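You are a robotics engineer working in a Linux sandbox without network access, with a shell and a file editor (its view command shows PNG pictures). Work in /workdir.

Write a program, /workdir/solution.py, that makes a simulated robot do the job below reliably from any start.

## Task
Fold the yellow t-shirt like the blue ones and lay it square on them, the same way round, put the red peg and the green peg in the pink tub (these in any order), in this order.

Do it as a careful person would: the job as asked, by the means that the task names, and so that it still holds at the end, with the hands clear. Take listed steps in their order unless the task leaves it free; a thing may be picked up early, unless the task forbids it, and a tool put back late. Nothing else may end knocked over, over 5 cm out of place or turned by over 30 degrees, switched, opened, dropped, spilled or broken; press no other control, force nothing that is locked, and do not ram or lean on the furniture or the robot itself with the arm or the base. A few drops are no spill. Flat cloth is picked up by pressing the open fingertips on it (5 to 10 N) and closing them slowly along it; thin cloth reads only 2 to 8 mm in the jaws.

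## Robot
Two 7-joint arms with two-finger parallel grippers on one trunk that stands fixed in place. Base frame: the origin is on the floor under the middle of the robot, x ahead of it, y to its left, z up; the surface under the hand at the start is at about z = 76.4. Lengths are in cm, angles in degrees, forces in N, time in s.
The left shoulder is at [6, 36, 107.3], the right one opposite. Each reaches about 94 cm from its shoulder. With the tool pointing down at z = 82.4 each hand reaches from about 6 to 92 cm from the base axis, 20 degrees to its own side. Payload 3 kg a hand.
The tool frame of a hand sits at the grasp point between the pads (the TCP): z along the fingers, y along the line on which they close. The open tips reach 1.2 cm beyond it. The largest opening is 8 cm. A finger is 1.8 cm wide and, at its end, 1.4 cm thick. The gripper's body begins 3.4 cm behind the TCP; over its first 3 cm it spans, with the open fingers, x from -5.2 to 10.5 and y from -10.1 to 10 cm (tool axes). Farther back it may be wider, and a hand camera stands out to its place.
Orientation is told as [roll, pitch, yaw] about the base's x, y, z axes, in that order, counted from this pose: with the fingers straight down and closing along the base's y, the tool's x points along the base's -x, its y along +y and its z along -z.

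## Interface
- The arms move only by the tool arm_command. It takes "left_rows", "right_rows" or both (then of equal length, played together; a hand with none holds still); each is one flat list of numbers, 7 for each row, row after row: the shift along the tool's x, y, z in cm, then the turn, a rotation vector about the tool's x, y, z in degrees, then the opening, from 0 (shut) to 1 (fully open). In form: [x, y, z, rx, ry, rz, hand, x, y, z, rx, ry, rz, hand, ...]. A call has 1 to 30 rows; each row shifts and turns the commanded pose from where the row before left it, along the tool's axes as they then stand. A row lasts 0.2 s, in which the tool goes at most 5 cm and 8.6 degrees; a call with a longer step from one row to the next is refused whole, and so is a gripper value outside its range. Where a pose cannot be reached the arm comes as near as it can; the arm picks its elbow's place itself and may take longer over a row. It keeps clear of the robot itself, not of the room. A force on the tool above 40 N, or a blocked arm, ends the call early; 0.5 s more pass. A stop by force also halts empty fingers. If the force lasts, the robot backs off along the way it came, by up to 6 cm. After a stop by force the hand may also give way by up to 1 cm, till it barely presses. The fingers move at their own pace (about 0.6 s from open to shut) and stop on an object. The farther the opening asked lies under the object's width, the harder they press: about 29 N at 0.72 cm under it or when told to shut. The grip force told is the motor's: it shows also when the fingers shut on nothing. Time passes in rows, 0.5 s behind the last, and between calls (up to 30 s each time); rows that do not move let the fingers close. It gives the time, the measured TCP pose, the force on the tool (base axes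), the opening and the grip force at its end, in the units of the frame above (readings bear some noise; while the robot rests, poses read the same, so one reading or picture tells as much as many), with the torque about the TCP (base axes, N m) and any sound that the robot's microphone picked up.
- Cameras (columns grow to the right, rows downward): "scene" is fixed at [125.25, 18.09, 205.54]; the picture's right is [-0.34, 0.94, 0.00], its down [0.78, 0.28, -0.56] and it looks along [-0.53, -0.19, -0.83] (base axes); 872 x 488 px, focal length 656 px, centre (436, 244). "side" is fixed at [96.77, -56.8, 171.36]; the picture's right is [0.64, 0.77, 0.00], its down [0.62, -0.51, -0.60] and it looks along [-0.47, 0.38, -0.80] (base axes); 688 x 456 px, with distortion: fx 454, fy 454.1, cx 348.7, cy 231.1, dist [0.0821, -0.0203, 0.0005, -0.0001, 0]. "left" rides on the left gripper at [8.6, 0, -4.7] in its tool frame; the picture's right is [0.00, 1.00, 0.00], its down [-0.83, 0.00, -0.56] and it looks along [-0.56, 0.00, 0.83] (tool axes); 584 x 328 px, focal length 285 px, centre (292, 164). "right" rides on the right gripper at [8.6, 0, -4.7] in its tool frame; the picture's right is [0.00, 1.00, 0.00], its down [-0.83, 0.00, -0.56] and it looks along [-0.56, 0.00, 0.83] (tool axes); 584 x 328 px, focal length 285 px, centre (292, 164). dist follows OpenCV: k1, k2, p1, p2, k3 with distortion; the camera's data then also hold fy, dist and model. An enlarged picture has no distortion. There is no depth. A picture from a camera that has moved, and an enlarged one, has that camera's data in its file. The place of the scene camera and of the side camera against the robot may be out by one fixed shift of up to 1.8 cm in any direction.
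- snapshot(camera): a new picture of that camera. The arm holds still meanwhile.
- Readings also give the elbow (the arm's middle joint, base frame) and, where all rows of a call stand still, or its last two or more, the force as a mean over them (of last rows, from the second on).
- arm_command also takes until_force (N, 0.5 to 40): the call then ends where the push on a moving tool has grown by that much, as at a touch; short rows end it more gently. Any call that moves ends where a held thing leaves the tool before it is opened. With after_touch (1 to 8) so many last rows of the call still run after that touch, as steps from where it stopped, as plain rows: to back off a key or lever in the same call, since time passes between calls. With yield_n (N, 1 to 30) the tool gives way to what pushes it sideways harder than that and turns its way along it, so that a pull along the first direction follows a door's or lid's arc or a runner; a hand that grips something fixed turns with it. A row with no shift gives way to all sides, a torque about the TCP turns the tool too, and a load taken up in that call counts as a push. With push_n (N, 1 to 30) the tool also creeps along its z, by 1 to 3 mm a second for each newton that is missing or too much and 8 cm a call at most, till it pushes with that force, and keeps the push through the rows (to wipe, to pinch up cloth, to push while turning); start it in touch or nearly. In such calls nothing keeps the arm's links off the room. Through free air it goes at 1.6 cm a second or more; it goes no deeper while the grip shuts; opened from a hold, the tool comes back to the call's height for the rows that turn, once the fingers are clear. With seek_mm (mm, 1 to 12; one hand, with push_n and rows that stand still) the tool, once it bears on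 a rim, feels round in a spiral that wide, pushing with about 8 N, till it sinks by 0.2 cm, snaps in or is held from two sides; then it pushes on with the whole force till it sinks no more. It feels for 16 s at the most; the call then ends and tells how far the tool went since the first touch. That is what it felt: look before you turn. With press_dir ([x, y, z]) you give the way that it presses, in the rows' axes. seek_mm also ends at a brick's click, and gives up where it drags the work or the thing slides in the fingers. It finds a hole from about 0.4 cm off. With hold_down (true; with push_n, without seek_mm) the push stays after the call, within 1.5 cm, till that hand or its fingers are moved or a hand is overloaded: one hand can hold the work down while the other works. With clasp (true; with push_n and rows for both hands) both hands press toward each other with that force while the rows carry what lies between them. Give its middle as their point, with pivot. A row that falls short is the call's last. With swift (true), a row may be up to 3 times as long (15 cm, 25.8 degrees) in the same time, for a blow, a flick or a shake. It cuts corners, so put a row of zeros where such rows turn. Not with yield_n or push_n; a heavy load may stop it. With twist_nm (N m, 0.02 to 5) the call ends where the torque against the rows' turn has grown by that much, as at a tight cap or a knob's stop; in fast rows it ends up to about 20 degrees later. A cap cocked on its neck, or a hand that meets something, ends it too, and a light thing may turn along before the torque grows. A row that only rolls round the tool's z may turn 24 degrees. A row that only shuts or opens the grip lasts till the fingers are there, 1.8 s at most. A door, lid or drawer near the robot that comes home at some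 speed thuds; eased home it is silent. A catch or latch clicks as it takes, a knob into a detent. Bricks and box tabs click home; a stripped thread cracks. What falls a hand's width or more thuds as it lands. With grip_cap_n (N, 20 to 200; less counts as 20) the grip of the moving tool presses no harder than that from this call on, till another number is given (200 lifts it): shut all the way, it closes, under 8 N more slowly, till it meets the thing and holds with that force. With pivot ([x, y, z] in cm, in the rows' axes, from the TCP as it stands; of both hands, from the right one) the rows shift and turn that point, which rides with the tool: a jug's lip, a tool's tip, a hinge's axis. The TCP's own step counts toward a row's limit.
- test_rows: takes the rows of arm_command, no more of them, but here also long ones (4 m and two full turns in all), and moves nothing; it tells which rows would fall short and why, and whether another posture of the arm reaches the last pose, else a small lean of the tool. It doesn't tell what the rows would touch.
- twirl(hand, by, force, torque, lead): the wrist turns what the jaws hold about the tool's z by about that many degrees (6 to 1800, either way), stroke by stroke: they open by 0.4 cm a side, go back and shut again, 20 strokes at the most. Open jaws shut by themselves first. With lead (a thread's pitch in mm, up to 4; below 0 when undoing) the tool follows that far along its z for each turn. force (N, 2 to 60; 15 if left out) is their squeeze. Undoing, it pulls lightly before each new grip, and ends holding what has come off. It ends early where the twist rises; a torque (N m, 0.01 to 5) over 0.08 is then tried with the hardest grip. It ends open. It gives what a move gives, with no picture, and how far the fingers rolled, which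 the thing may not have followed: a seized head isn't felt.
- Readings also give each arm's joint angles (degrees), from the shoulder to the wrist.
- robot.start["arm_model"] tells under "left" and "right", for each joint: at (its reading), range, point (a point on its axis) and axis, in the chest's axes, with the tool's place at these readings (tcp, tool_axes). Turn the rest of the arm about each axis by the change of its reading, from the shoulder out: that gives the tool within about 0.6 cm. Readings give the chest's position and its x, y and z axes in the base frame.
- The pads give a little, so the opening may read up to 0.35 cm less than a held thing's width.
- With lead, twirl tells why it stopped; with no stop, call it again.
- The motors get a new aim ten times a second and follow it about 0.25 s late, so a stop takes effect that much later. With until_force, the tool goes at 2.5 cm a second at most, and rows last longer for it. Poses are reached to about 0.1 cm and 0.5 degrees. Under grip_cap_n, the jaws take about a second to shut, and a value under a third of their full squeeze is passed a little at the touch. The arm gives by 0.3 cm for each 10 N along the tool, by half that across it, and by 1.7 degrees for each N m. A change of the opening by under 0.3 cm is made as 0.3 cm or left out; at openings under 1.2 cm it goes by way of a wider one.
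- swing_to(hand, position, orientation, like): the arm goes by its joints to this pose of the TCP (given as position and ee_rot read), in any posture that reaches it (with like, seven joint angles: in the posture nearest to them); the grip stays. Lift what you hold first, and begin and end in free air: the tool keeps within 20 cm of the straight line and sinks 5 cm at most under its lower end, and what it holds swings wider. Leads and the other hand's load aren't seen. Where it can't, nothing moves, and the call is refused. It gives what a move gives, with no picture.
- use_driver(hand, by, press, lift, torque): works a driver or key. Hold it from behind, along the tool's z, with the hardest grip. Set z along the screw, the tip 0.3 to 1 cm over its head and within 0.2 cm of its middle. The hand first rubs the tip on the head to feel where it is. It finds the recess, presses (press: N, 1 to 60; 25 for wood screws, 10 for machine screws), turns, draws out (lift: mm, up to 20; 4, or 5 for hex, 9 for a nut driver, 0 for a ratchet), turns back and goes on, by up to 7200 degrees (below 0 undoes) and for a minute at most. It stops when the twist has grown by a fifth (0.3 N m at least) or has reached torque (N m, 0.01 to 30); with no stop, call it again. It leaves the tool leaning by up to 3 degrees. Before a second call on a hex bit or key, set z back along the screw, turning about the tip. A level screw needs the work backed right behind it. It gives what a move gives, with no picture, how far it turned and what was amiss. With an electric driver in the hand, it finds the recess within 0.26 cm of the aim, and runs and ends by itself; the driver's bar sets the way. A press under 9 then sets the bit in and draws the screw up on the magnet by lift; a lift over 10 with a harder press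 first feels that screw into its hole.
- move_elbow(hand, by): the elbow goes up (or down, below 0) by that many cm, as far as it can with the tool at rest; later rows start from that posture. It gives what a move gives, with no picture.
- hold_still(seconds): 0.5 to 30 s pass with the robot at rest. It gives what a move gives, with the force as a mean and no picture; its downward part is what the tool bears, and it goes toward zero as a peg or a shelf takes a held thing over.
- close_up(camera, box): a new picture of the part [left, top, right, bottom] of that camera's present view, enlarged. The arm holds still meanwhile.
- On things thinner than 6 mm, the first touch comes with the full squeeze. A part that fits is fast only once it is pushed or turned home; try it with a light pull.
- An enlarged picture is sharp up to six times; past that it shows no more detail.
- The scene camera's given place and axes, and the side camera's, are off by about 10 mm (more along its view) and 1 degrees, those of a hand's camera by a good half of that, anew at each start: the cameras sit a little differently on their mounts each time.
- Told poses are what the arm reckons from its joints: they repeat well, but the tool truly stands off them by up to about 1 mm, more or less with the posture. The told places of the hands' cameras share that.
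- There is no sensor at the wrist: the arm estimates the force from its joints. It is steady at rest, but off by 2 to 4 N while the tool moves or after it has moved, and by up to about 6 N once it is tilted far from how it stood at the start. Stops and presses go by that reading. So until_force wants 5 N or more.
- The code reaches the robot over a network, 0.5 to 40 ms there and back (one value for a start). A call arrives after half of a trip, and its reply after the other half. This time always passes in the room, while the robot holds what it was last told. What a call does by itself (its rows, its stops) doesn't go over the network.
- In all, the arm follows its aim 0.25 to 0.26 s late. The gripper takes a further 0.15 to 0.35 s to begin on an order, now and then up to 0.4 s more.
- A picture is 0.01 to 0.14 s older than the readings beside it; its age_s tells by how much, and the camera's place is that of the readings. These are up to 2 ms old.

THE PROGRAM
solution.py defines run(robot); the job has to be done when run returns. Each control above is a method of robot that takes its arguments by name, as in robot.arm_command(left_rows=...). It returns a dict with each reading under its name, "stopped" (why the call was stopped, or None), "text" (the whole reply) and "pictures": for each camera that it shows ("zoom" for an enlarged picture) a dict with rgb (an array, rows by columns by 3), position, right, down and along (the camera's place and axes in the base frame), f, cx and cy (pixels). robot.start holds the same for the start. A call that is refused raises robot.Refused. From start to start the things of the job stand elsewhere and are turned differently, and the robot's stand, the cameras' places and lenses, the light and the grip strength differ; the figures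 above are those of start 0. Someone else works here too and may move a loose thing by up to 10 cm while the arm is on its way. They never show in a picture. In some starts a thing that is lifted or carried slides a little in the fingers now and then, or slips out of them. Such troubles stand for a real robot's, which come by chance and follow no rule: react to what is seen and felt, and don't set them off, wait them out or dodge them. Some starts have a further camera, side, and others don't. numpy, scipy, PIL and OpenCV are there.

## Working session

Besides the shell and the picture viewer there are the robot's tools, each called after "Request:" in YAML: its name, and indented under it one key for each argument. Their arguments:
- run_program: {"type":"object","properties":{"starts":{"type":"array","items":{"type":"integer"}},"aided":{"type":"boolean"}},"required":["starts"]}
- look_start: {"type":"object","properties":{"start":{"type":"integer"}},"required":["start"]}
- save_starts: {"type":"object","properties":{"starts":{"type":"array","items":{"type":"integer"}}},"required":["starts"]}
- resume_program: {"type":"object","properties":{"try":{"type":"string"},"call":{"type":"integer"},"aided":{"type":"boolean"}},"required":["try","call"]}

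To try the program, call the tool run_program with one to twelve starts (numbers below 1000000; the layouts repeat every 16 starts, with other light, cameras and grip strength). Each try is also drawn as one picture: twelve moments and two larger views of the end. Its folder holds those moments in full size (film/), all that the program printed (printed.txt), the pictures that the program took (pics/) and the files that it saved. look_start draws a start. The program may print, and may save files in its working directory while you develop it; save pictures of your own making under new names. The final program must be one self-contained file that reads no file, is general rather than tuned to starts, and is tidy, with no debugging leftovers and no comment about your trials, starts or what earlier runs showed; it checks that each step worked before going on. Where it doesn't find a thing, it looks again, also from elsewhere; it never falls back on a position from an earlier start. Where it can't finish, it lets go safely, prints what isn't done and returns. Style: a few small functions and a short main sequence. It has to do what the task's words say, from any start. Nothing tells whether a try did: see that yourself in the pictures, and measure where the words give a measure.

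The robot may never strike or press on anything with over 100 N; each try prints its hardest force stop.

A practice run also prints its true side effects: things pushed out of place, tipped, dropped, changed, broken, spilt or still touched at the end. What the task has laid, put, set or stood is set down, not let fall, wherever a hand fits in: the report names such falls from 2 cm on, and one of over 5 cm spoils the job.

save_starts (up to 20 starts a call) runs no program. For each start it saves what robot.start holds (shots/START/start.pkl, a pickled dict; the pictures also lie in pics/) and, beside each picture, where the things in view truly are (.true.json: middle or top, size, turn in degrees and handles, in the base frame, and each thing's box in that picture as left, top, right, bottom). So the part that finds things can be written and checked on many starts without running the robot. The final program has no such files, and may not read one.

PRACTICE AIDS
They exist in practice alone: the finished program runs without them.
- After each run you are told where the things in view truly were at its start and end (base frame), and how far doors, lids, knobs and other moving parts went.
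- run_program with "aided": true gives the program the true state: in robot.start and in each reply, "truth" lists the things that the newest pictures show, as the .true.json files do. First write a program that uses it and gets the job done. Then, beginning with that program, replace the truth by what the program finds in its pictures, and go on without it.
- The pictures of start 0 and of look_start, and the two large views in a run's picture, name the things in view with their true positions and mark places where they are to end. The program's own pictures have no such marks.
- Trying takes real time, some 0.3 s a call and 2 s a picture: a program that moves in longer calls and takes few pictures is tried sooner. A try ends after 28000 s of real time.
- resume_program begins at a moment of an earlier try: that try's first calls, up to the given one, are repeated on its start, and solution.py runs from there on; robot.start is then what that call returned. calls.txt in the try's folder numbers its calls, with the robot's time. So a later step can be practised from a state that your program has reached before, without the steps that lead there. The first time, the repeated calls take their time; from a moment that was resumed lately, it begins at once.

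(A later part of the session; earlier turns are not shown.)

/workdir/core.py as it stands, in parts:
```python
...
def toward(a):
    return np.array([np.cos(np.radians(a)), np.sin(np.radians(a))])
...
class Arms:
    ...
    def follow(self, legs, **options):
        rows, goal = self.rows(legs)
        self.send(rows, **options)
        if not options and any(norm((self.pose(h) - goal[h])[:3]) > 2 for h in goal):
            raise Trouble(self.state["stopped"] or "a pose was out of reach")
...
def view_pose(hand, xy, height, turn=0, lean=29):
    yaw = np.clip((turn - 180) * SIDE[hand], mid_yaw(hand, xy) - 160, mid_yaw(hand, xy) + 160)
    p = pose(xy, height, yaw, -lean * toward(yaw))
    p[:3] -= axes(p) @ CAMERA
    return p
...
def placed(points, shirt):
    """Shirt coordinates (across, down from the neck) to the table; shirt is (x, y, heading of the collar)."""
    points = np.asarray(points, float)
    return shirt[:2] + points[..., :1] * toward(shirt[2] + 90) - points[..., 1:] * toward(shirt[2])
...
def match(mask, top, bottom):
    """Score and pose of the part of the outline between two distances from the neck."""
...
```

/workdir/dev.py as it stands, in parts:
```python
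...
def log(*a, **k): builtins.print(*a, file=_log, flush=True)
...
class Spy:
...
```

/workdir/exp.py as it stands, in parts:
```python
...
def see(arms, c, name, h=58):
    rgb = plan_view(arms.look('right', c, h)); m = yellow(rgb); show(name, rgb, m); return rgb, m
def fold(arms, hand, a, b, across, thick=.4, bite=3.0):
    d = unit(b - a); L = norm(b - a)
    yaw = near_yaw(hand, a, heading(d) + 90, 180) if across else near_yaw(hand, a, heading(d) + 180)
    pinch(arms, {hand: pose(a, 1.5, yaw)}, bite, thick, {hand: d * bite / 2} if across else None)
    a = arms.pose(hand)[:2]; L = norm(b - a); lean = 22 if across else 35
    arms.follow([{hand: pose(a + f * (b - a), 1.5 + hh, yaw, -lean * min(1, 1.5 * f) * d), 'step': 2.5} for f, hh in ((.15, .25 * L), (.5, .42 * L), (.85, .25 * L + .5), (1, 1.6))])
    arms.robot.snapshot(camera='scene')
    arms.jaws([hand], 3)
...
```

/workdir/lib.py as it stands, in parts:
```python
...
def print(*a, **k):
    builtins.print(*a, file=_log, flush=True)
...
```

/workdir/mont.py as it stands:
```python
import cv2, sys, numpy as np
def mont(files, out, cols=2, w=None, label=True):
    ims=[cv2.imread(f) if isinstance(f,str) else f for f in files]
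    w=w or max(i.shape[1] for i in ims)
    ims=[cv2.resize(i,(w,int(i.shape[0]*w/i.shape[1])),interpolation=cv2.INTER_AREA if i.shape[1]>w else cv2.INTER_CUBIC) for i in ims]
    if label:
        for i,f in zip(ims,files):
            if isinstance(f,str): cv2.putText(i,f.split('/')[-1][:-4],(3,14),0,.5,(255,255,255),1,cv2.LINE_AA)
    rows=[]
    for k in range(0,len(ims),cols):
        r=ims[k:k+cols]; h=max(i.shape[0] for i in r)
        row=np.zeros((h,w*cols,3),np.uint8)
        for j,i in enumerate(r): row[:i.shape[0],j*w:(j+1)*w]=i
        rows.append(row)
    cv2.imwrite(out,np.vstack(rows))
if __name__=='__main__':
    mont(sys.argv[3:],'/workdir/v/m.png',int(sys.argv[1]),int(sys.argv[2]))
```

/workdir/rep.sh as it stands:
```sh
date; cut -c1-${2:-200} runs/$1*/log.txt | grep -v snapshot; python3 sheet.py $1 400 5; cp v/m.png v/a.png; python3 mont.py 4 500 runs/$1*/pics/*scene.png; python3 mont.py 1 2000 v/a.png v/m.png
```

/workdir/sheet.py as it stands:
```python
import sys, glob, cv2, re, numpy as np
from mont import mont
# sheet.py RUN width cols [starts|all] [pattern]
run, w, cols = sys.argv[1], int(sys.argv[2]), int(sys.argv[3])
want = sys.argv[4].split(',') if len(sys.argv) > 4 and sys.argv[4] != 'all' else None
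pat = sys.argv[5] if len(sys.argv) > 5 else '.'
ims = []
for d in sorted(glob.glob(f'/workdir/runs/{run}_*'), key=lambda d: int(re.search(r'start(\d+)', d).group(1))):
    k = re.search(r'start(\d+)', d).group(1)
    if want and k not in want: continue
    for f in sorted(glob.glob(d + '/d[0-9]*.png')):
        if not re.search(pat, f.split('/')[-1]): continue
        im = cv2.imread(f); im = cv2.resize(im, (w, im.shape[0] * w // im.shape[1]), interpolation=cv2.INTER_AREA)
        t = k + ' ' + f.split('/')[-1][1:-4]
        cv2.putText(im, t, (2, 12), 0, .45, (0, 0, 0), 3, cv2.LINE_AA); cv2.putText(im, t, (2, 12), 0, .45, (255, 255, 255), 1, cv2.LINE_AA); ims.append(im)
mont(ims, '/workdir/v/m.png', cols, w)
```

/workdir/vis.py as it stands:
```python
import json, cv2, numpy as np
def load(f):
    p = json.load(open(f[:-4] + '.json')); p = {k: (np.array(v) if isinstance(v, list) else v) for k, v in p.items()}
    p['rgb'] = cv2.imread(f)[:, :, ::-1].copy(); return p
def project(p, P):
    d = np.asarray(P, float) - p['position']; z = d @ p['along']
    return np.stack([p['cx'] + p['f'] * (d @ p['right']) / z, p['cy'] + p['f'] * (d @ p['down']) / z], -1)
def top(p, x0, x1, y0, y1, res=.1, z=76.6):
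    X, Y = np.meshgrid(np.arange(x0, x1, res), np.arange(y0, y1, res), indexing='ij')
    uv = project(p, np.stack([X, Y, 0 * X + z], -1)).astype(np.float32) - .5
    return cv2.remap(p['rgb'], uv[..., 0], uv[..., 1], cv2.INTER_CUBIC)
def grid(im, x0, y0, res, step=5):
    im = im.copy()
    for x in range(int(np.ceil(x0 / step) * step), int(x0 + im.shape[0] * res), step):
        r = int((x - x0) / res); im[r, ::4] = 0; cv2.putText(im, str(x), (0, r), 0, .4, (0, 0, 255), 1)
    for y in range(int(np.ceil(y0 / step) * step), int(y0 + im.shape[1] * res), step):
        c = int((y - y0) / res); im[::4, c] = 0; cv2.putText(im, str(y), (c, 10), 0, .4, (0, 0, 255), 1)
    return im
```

View /workdir/v/m.png

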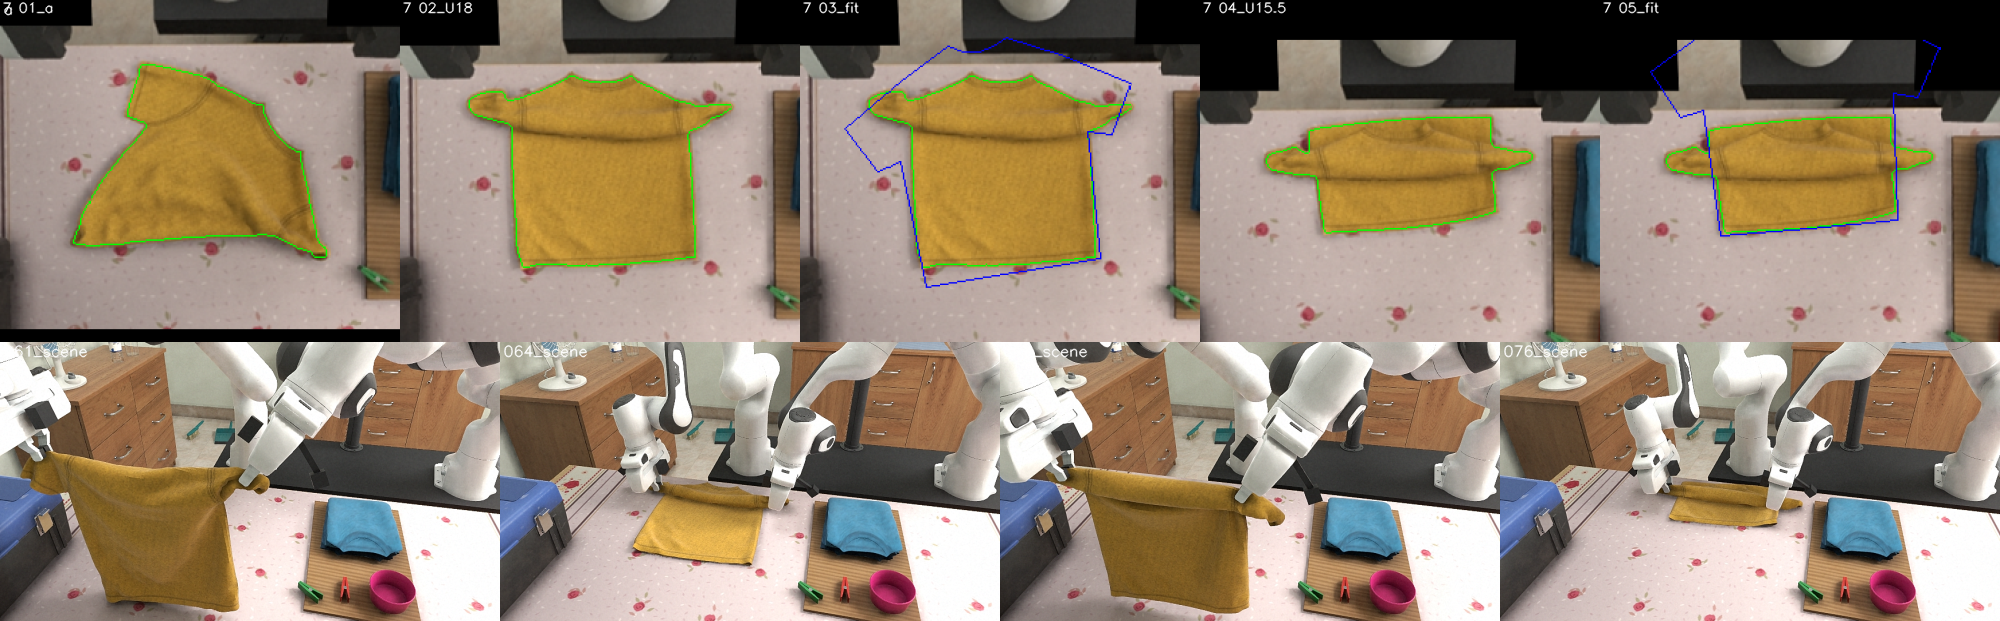

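```bash
cd /workdir; cat > solution.py <<'EOF'
import sys; sys.path.insert(0, '/workdir')
from exp import *
import dev
def run(robot):
    robot = dev.Spy(robot); arms = Arms(robot); c = np.array([55., -11])
    arms.mount = {'right': np.array([-0.04, -0.45, -0.67, 0.28, 0.19, -0.17]), 'left': np.array([0.34, -0.2, 0.73, 0.12, -0.15, 0.24])}
    arms.follow([{'right': view_pose('right', np.array([64., -30]), 55)}])
    rgb, m = see(arms, c, 'a')
    s, shirt = match(m, 28, 44); log(s, shirt)
    side = np.sign(toward(shirt[2] + 90)[1])
    r, l = np.array([-side, 1]), np.array([side, 1])
    fold(arms, 'right', placed(r * (13, 38.5), shirt), placed(r * (3, 38.5), shirt), True)
    see(arms, c, 'hem_r')
    fold(arms, 'left', placed(l * (14.2, 38), shirt), placed(l * (2, 38), shirt), False)
    see(arms, c, 'hem_l')
    fold(arms, 'right', placed(r * (20, 14), shirt), placed(r * (0, 14), shirt), False, 1)
    see(arms, c, 'sleeve_r')
    fold(arms, 'left', placed(l * (20, 14), shirt), placed(l * (0, 14), shirt), False, 1)
    see(arms, c, 'sleeve_l')
EOF
```

```text
(no output)
```

Request:
resume_program:
  try: "005_start3"
  call: 36
  aided: true

```text
start 3: the program crashed; ended at 128 s after 16 calls; force stops 0; side effects: none; picture: runs/012_start3/film.png
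truly, at the start (base frame, cm): yellow t-shirt middle [46.5, -57.2, 78.6], its own corners (two of the hem, then the upper outer ends) [[41.5, -59.7, 76.7], [46.9, -56.6, 76.6], [49.9, -63.3, 76.5], [41.8, -45.9, 76.6]], the middle of its top edge [51.0, -53.6, 76.6], 22% lying open; red peg middle [70.5, 26.5, 78.0], turned 0.0 degrees; pink tub top [70.5, 36.0, 77.6], turned -90.0 degrees; green peg middle [70.5, 21.5, 78.0], turned 0.0 degrees; folded blue t-shirt middle [49.6, 30.5, 80.3], turned -89.0 degrees; folded blue t-shirt middle [49.5, 29.7, 78.2], turned -91.0 degrees; washing board middle [57.0, 30.0, 76.8], turned -90.0 degrees; right tool box catch middle [73.8, -42.7, 89.6], turned to 0.0 degrees (shut 0.0, open 100.0); peg tub middle [70.5, 36.0, 79.2], turned -90.0 degrees
truly, at the end (base frame, cm): yellow t-shirt middle [55.4, -11.0, 77.2], its own corners (two of the hem, then the upper outer ends) [[39.2, -6.4, 77.3], [37.1, -17.0, 76.6], [60.4, -33.9, 76.9], [57.9, 11.3, 77.7]], the middle of its top edge [56.2, -11.0, 79.0], 53% lying open; red peg middle [70.5, 26.5, 78.0], turned 0.0 degrees; pink tub top [70.5, 36.0, 77.6], turned -90.0 degrees; green peg middle [70.5, 21.5, 78.0], turned 0.0 degrees; folded blue t-shirt middle [49.6, 30.5, 80.3], turned -89.0 degrees; folded blue t-shirt middle [49.5, 29.7, 78.2], turned -91.0 degrees; washing board middle [57.0, 30.0, 76.8], turned -90.0 degrees; right tool box catch middle [74.1, -43.2, 89.6], turned to 0.0 degrees (shut 0.0, open 100.0)
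truly, parts that move: right tool box catch turns from 0 (shut) to 100 (open) degrees: 0 at the start, 0 to 0 on the way, 0 at the end
Traceback (most recent call last):
  File "solution.py", line 15, in run
    see(arms, c, 'hem_l')
    ~~~^^^^^^^^^^^^^^^^^^
  File "/workdir/exp.py", line 3, in see
    rgb = plan_view(arms.look('right', c, h)); m = yellow(rgb); show(name, rgb, m); return rgb, m
                    ~~~~~~~~~^^^^^^^^^^^^^^^
  File "/workdir/core.py", line 119, in look
    self.follow([self.clear(), {hand: view_pose(hand, xy, height), OTHER[hand]: parked(OTHER[hand]), "grip": 1}])
    ~~~~~~~~~~~^^^^^^^^^^^^^^^^^^^^^^^^^^^^^^^^^^^^^^^^^^^^^^^^^^^^^^^^^^^^^^^^^^^^^^^^^^^^^^^^^^^^^^^^^^^^^^^^^^
  File "/workdir/core.py", line 111, in follow
    raise Trouble(self.state["stopped"] or "a pose was out of reach")
core.Trouble: a pose was out of reach
```

```bash
cd /workdir; sh rep.sh 012 130 | grep -v ' l[0-9]*: .* r[0-9]*: '
```

```text
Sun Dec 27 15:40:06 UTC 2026
#1 t=79.9 real 7 r25: [ 58.9 -30.  123.1] [   0.   29. -180.] F-0.5 o8.01  
0.8556936383247375 [ 79.1 -12.3 357.7]
#5 t=92.9 real 44 r14: [ 40.3 -22.2  77.9] [ 0. -0. -2.] F7.0 o0.27 {'push_n': 8} 
#6 t=94.6 real 56 r6: [ 40.4 -13.8  79.3] [-22.   0.  -2.] F0.2 o0.27  
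#8 t=96.5 real 70 r1: [ 40.5 -13.8  79.3] [-22.   0.  -2.] F0.2 o2.97  
#12 t=117.9 real 158 l14: [41.8  3.5 77.9] [-0. -0. 88.] F8.2 o0.24 {'push_n': 8} 
#13 t=120.3 real 175 l9: [41.2 -8.7 79.2] [  0. -35.  88.] F0.4 o0.24  
#15 t=125.8 real 214 l1: [41.2 -8.8 79.2] [  0. -35.  88.] F0.7 o3.03  
```

View /workdir/v/m.png

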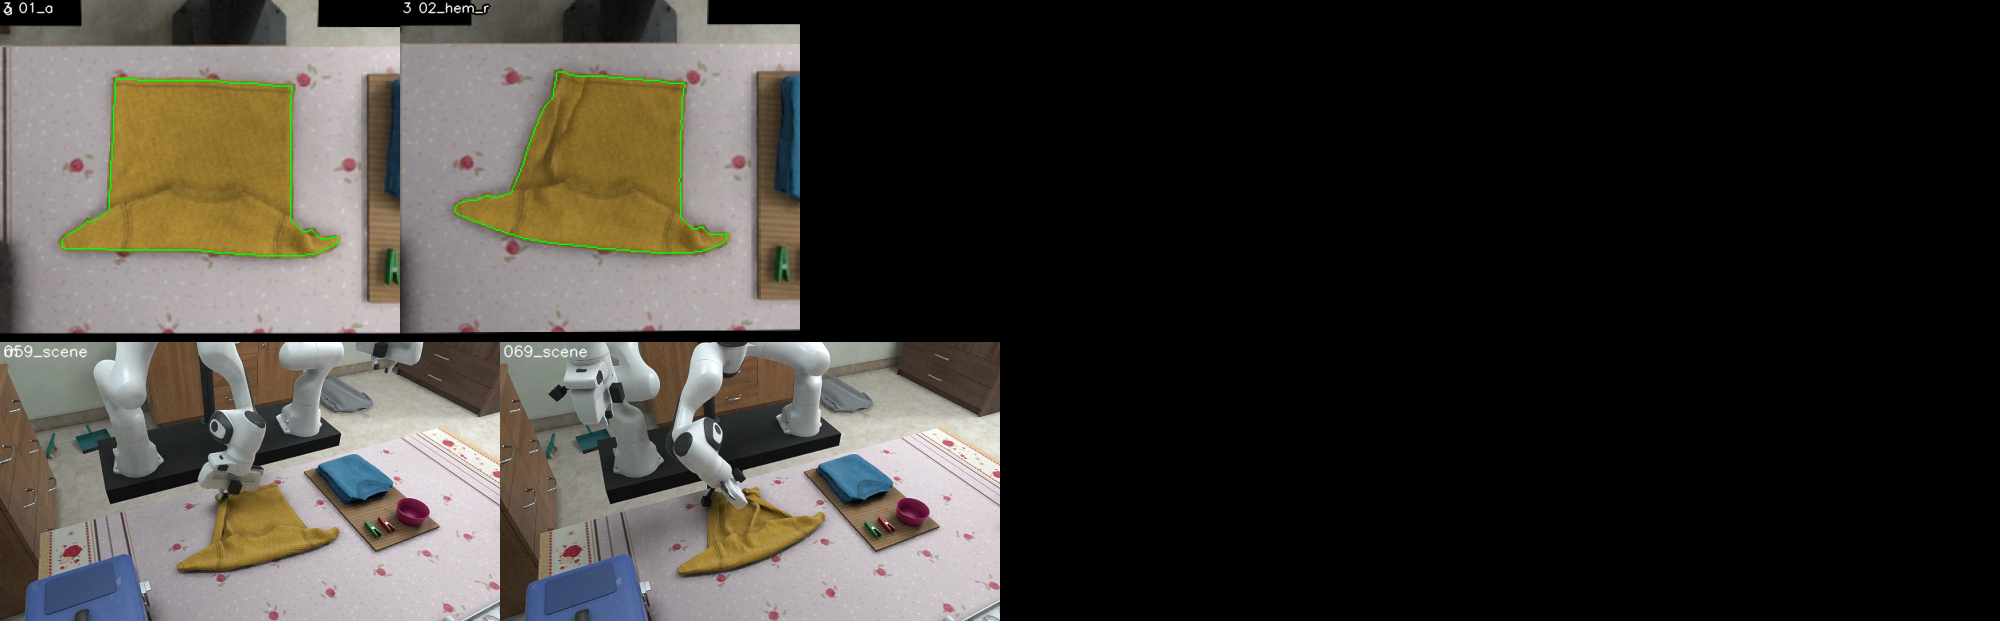

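```bash
cd /workdir; cut -c1-330 runs/012*/log.txt | grep -v snapshot | sed -n '2p;4p;8,20p'; ls runs/012*/film; python3 mont.py 3 660 $(ls runs/012*/film/*.png | tail -6)
```

```text
#2 t=82.4 real 10 l10: [ 38.   41.9 112.4] [  0.   0. -70.] F1.3 o8.01 r10: [ 49.8 -11.2 126.2] [  0.  29. 180.] F0.2 o8.01  
#4 t=89.6 real 22 l27: [ 38.   42.  112.4] [ -0.  -0. -70.] F0.3 o3.0 r27: [ 40.2 -23.7  79. ] [ 0.  0. -2.] F0.7 o3.03  
#9 t=102.5 real 81 l27: [ 38.   42.  112.4] [ -0.   0. -70.] F1.8 o8.01 r27: [ 49.8 -10.9 126.2] [   0.   29. -180.] F0.2 o8.01  
#11 t=108.6 real 92 l24: [41.8  3.6 78.7] [ 0. -0. 88.] F2.1 o2.94 r24: [ 38.  -42.  112.5] [ 0. -0. 70.] F0.6 o3.0  
#12 t=117.9 real 158 l14: [41.8  3.5 77.9] [-0. -0. 88.] F8.2 o0.24 {'push_n': 8} 
#13 t=120.3 real 175 l9: [41.2 -8.7 79.2] [  0. -35.  88.] F0.4 o0.24  
#15 t=125.8 real 214 l1: [41.2 -8.8 79.2] [  0. -35.  88.] F0.7 o3.03  
#16 t=127.9 real 222 l30: [40.7 -2.1 93.3] [-14. -27. 117.] F1.6 o8.01 r30: [ 39.8 -37.4 114.4] [-4. -0. 86.] F-1.1 o8.01   left hand out of reach, approached as far as the arm can: row 7 (row 7: joint 2, 7 at its end (1 is at the shoulder); short by 0.9 cm and 4.0 degrees)
00_74s.png
01_80s.png
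02_90s.png
03_95s.png
04_95s.png
05_102s.png
06_102s.png
07_109s.png
08_118s.png
09_120s.png
10_128s.png
11_128s.png
```

View /workdir/v/m.png

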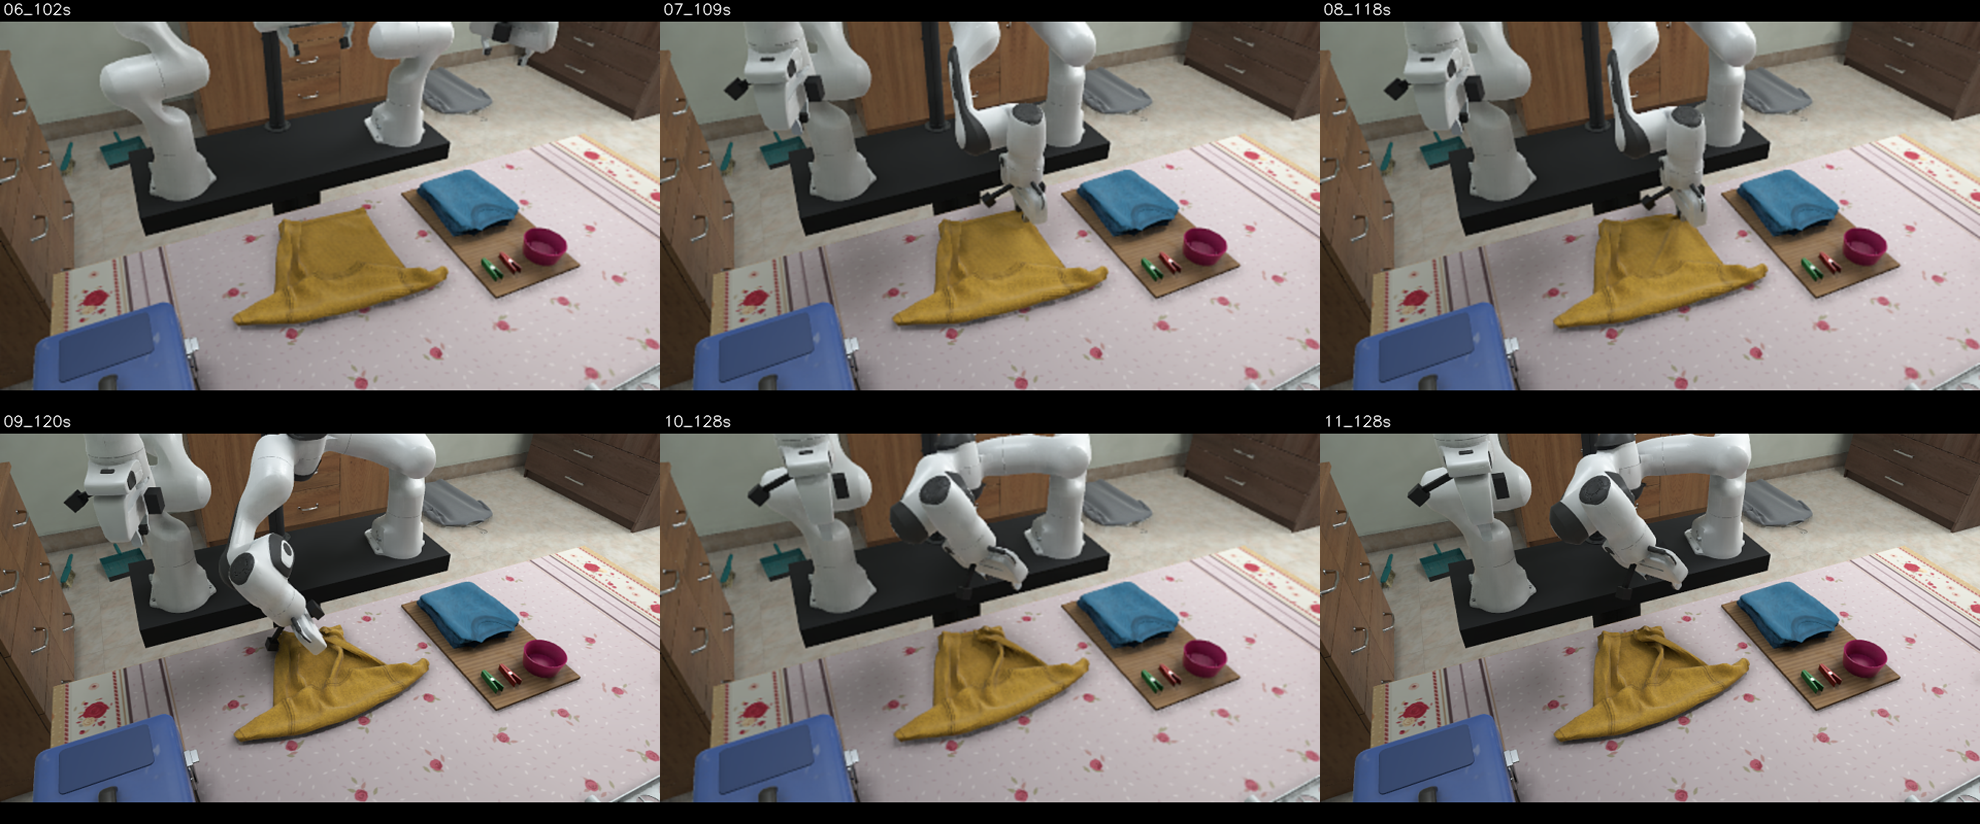

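```bash
cd /workdir; python3 - <<'EOF'
import json, glob, numpy as np, cv2
from vis import *
for f in sorted(glob.glob('runs/005_start3/truth*.json')):
    c = [t['centre'] for t in json.load(open(f)) if 'right tool box catch' == t['name']]
    if c: print(f[-8:-5], c[0][:2], end=' ')
print()
ims = []
for k in (0,1,2,3,4,5,6,7,9,12,13,14):
    d = f'runs/005_start{k}'
    T = {t['name']: t for f in sorted(glob.glob(d + '/truth*.json'))[:2] for t in json.load(open(f))}
    fs = sorted(glob.glob(d + '/pics/*_right.png')); p = load(fs[1] if len(fs) > 1 else fs[0])
    c = np.array(T['washing board']['centre'][:2]) + (12, -3)
    im = top(p, c[0] - 13, c[0] + 13, c[1] - 18, c[1] + 18, .1, 78.3); ims.append(im[:, :, ::-1].copy())
    H = cv2.cvtColor(im.astype(np.float32) / 255, cv2.COLOR_RGB2HSV); out = []
    for n in ('red peg', 'green peg', 'peg tub'):
        q = ((np.array(T[n]['centre'][:2]) - c + (13, 18)) / .1).astype(int); w = H[max(q[0]-18,0):q[0]+18, max(q[1]-18,0):q[1]+18].reshape(-1, 3)
        w = w[w[:, 1] >= np.percentile(w[:, 1], 80)] if n != 'green peg' else w[(w[:, 0] > 70) & (w[:, 0] < 180)]
        out.append([round(float(np.median((w[:, 0] + 180) % 360 - 180))), *np.round(np.median(w[:, 1:], 0), 2).tolist()] if len(w) else None)
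    print(k, [[round(v, 2) for v in o] if o else None for o in out])
from mont import mont; mont(ims, 'v/m.png', 6, 330)
EOF
```

```text
005 [73.8, -42.7] 006 [73.8, -42.7] 008 [73.8, -42.7] 009 [73.8, -42.7] 011 [73.8, -42.7] 012 [73.8, -42.7] Traceback (most recent call last):
  File "<stdin>", line 12, in <module>
KeyError: 'washing board'
```

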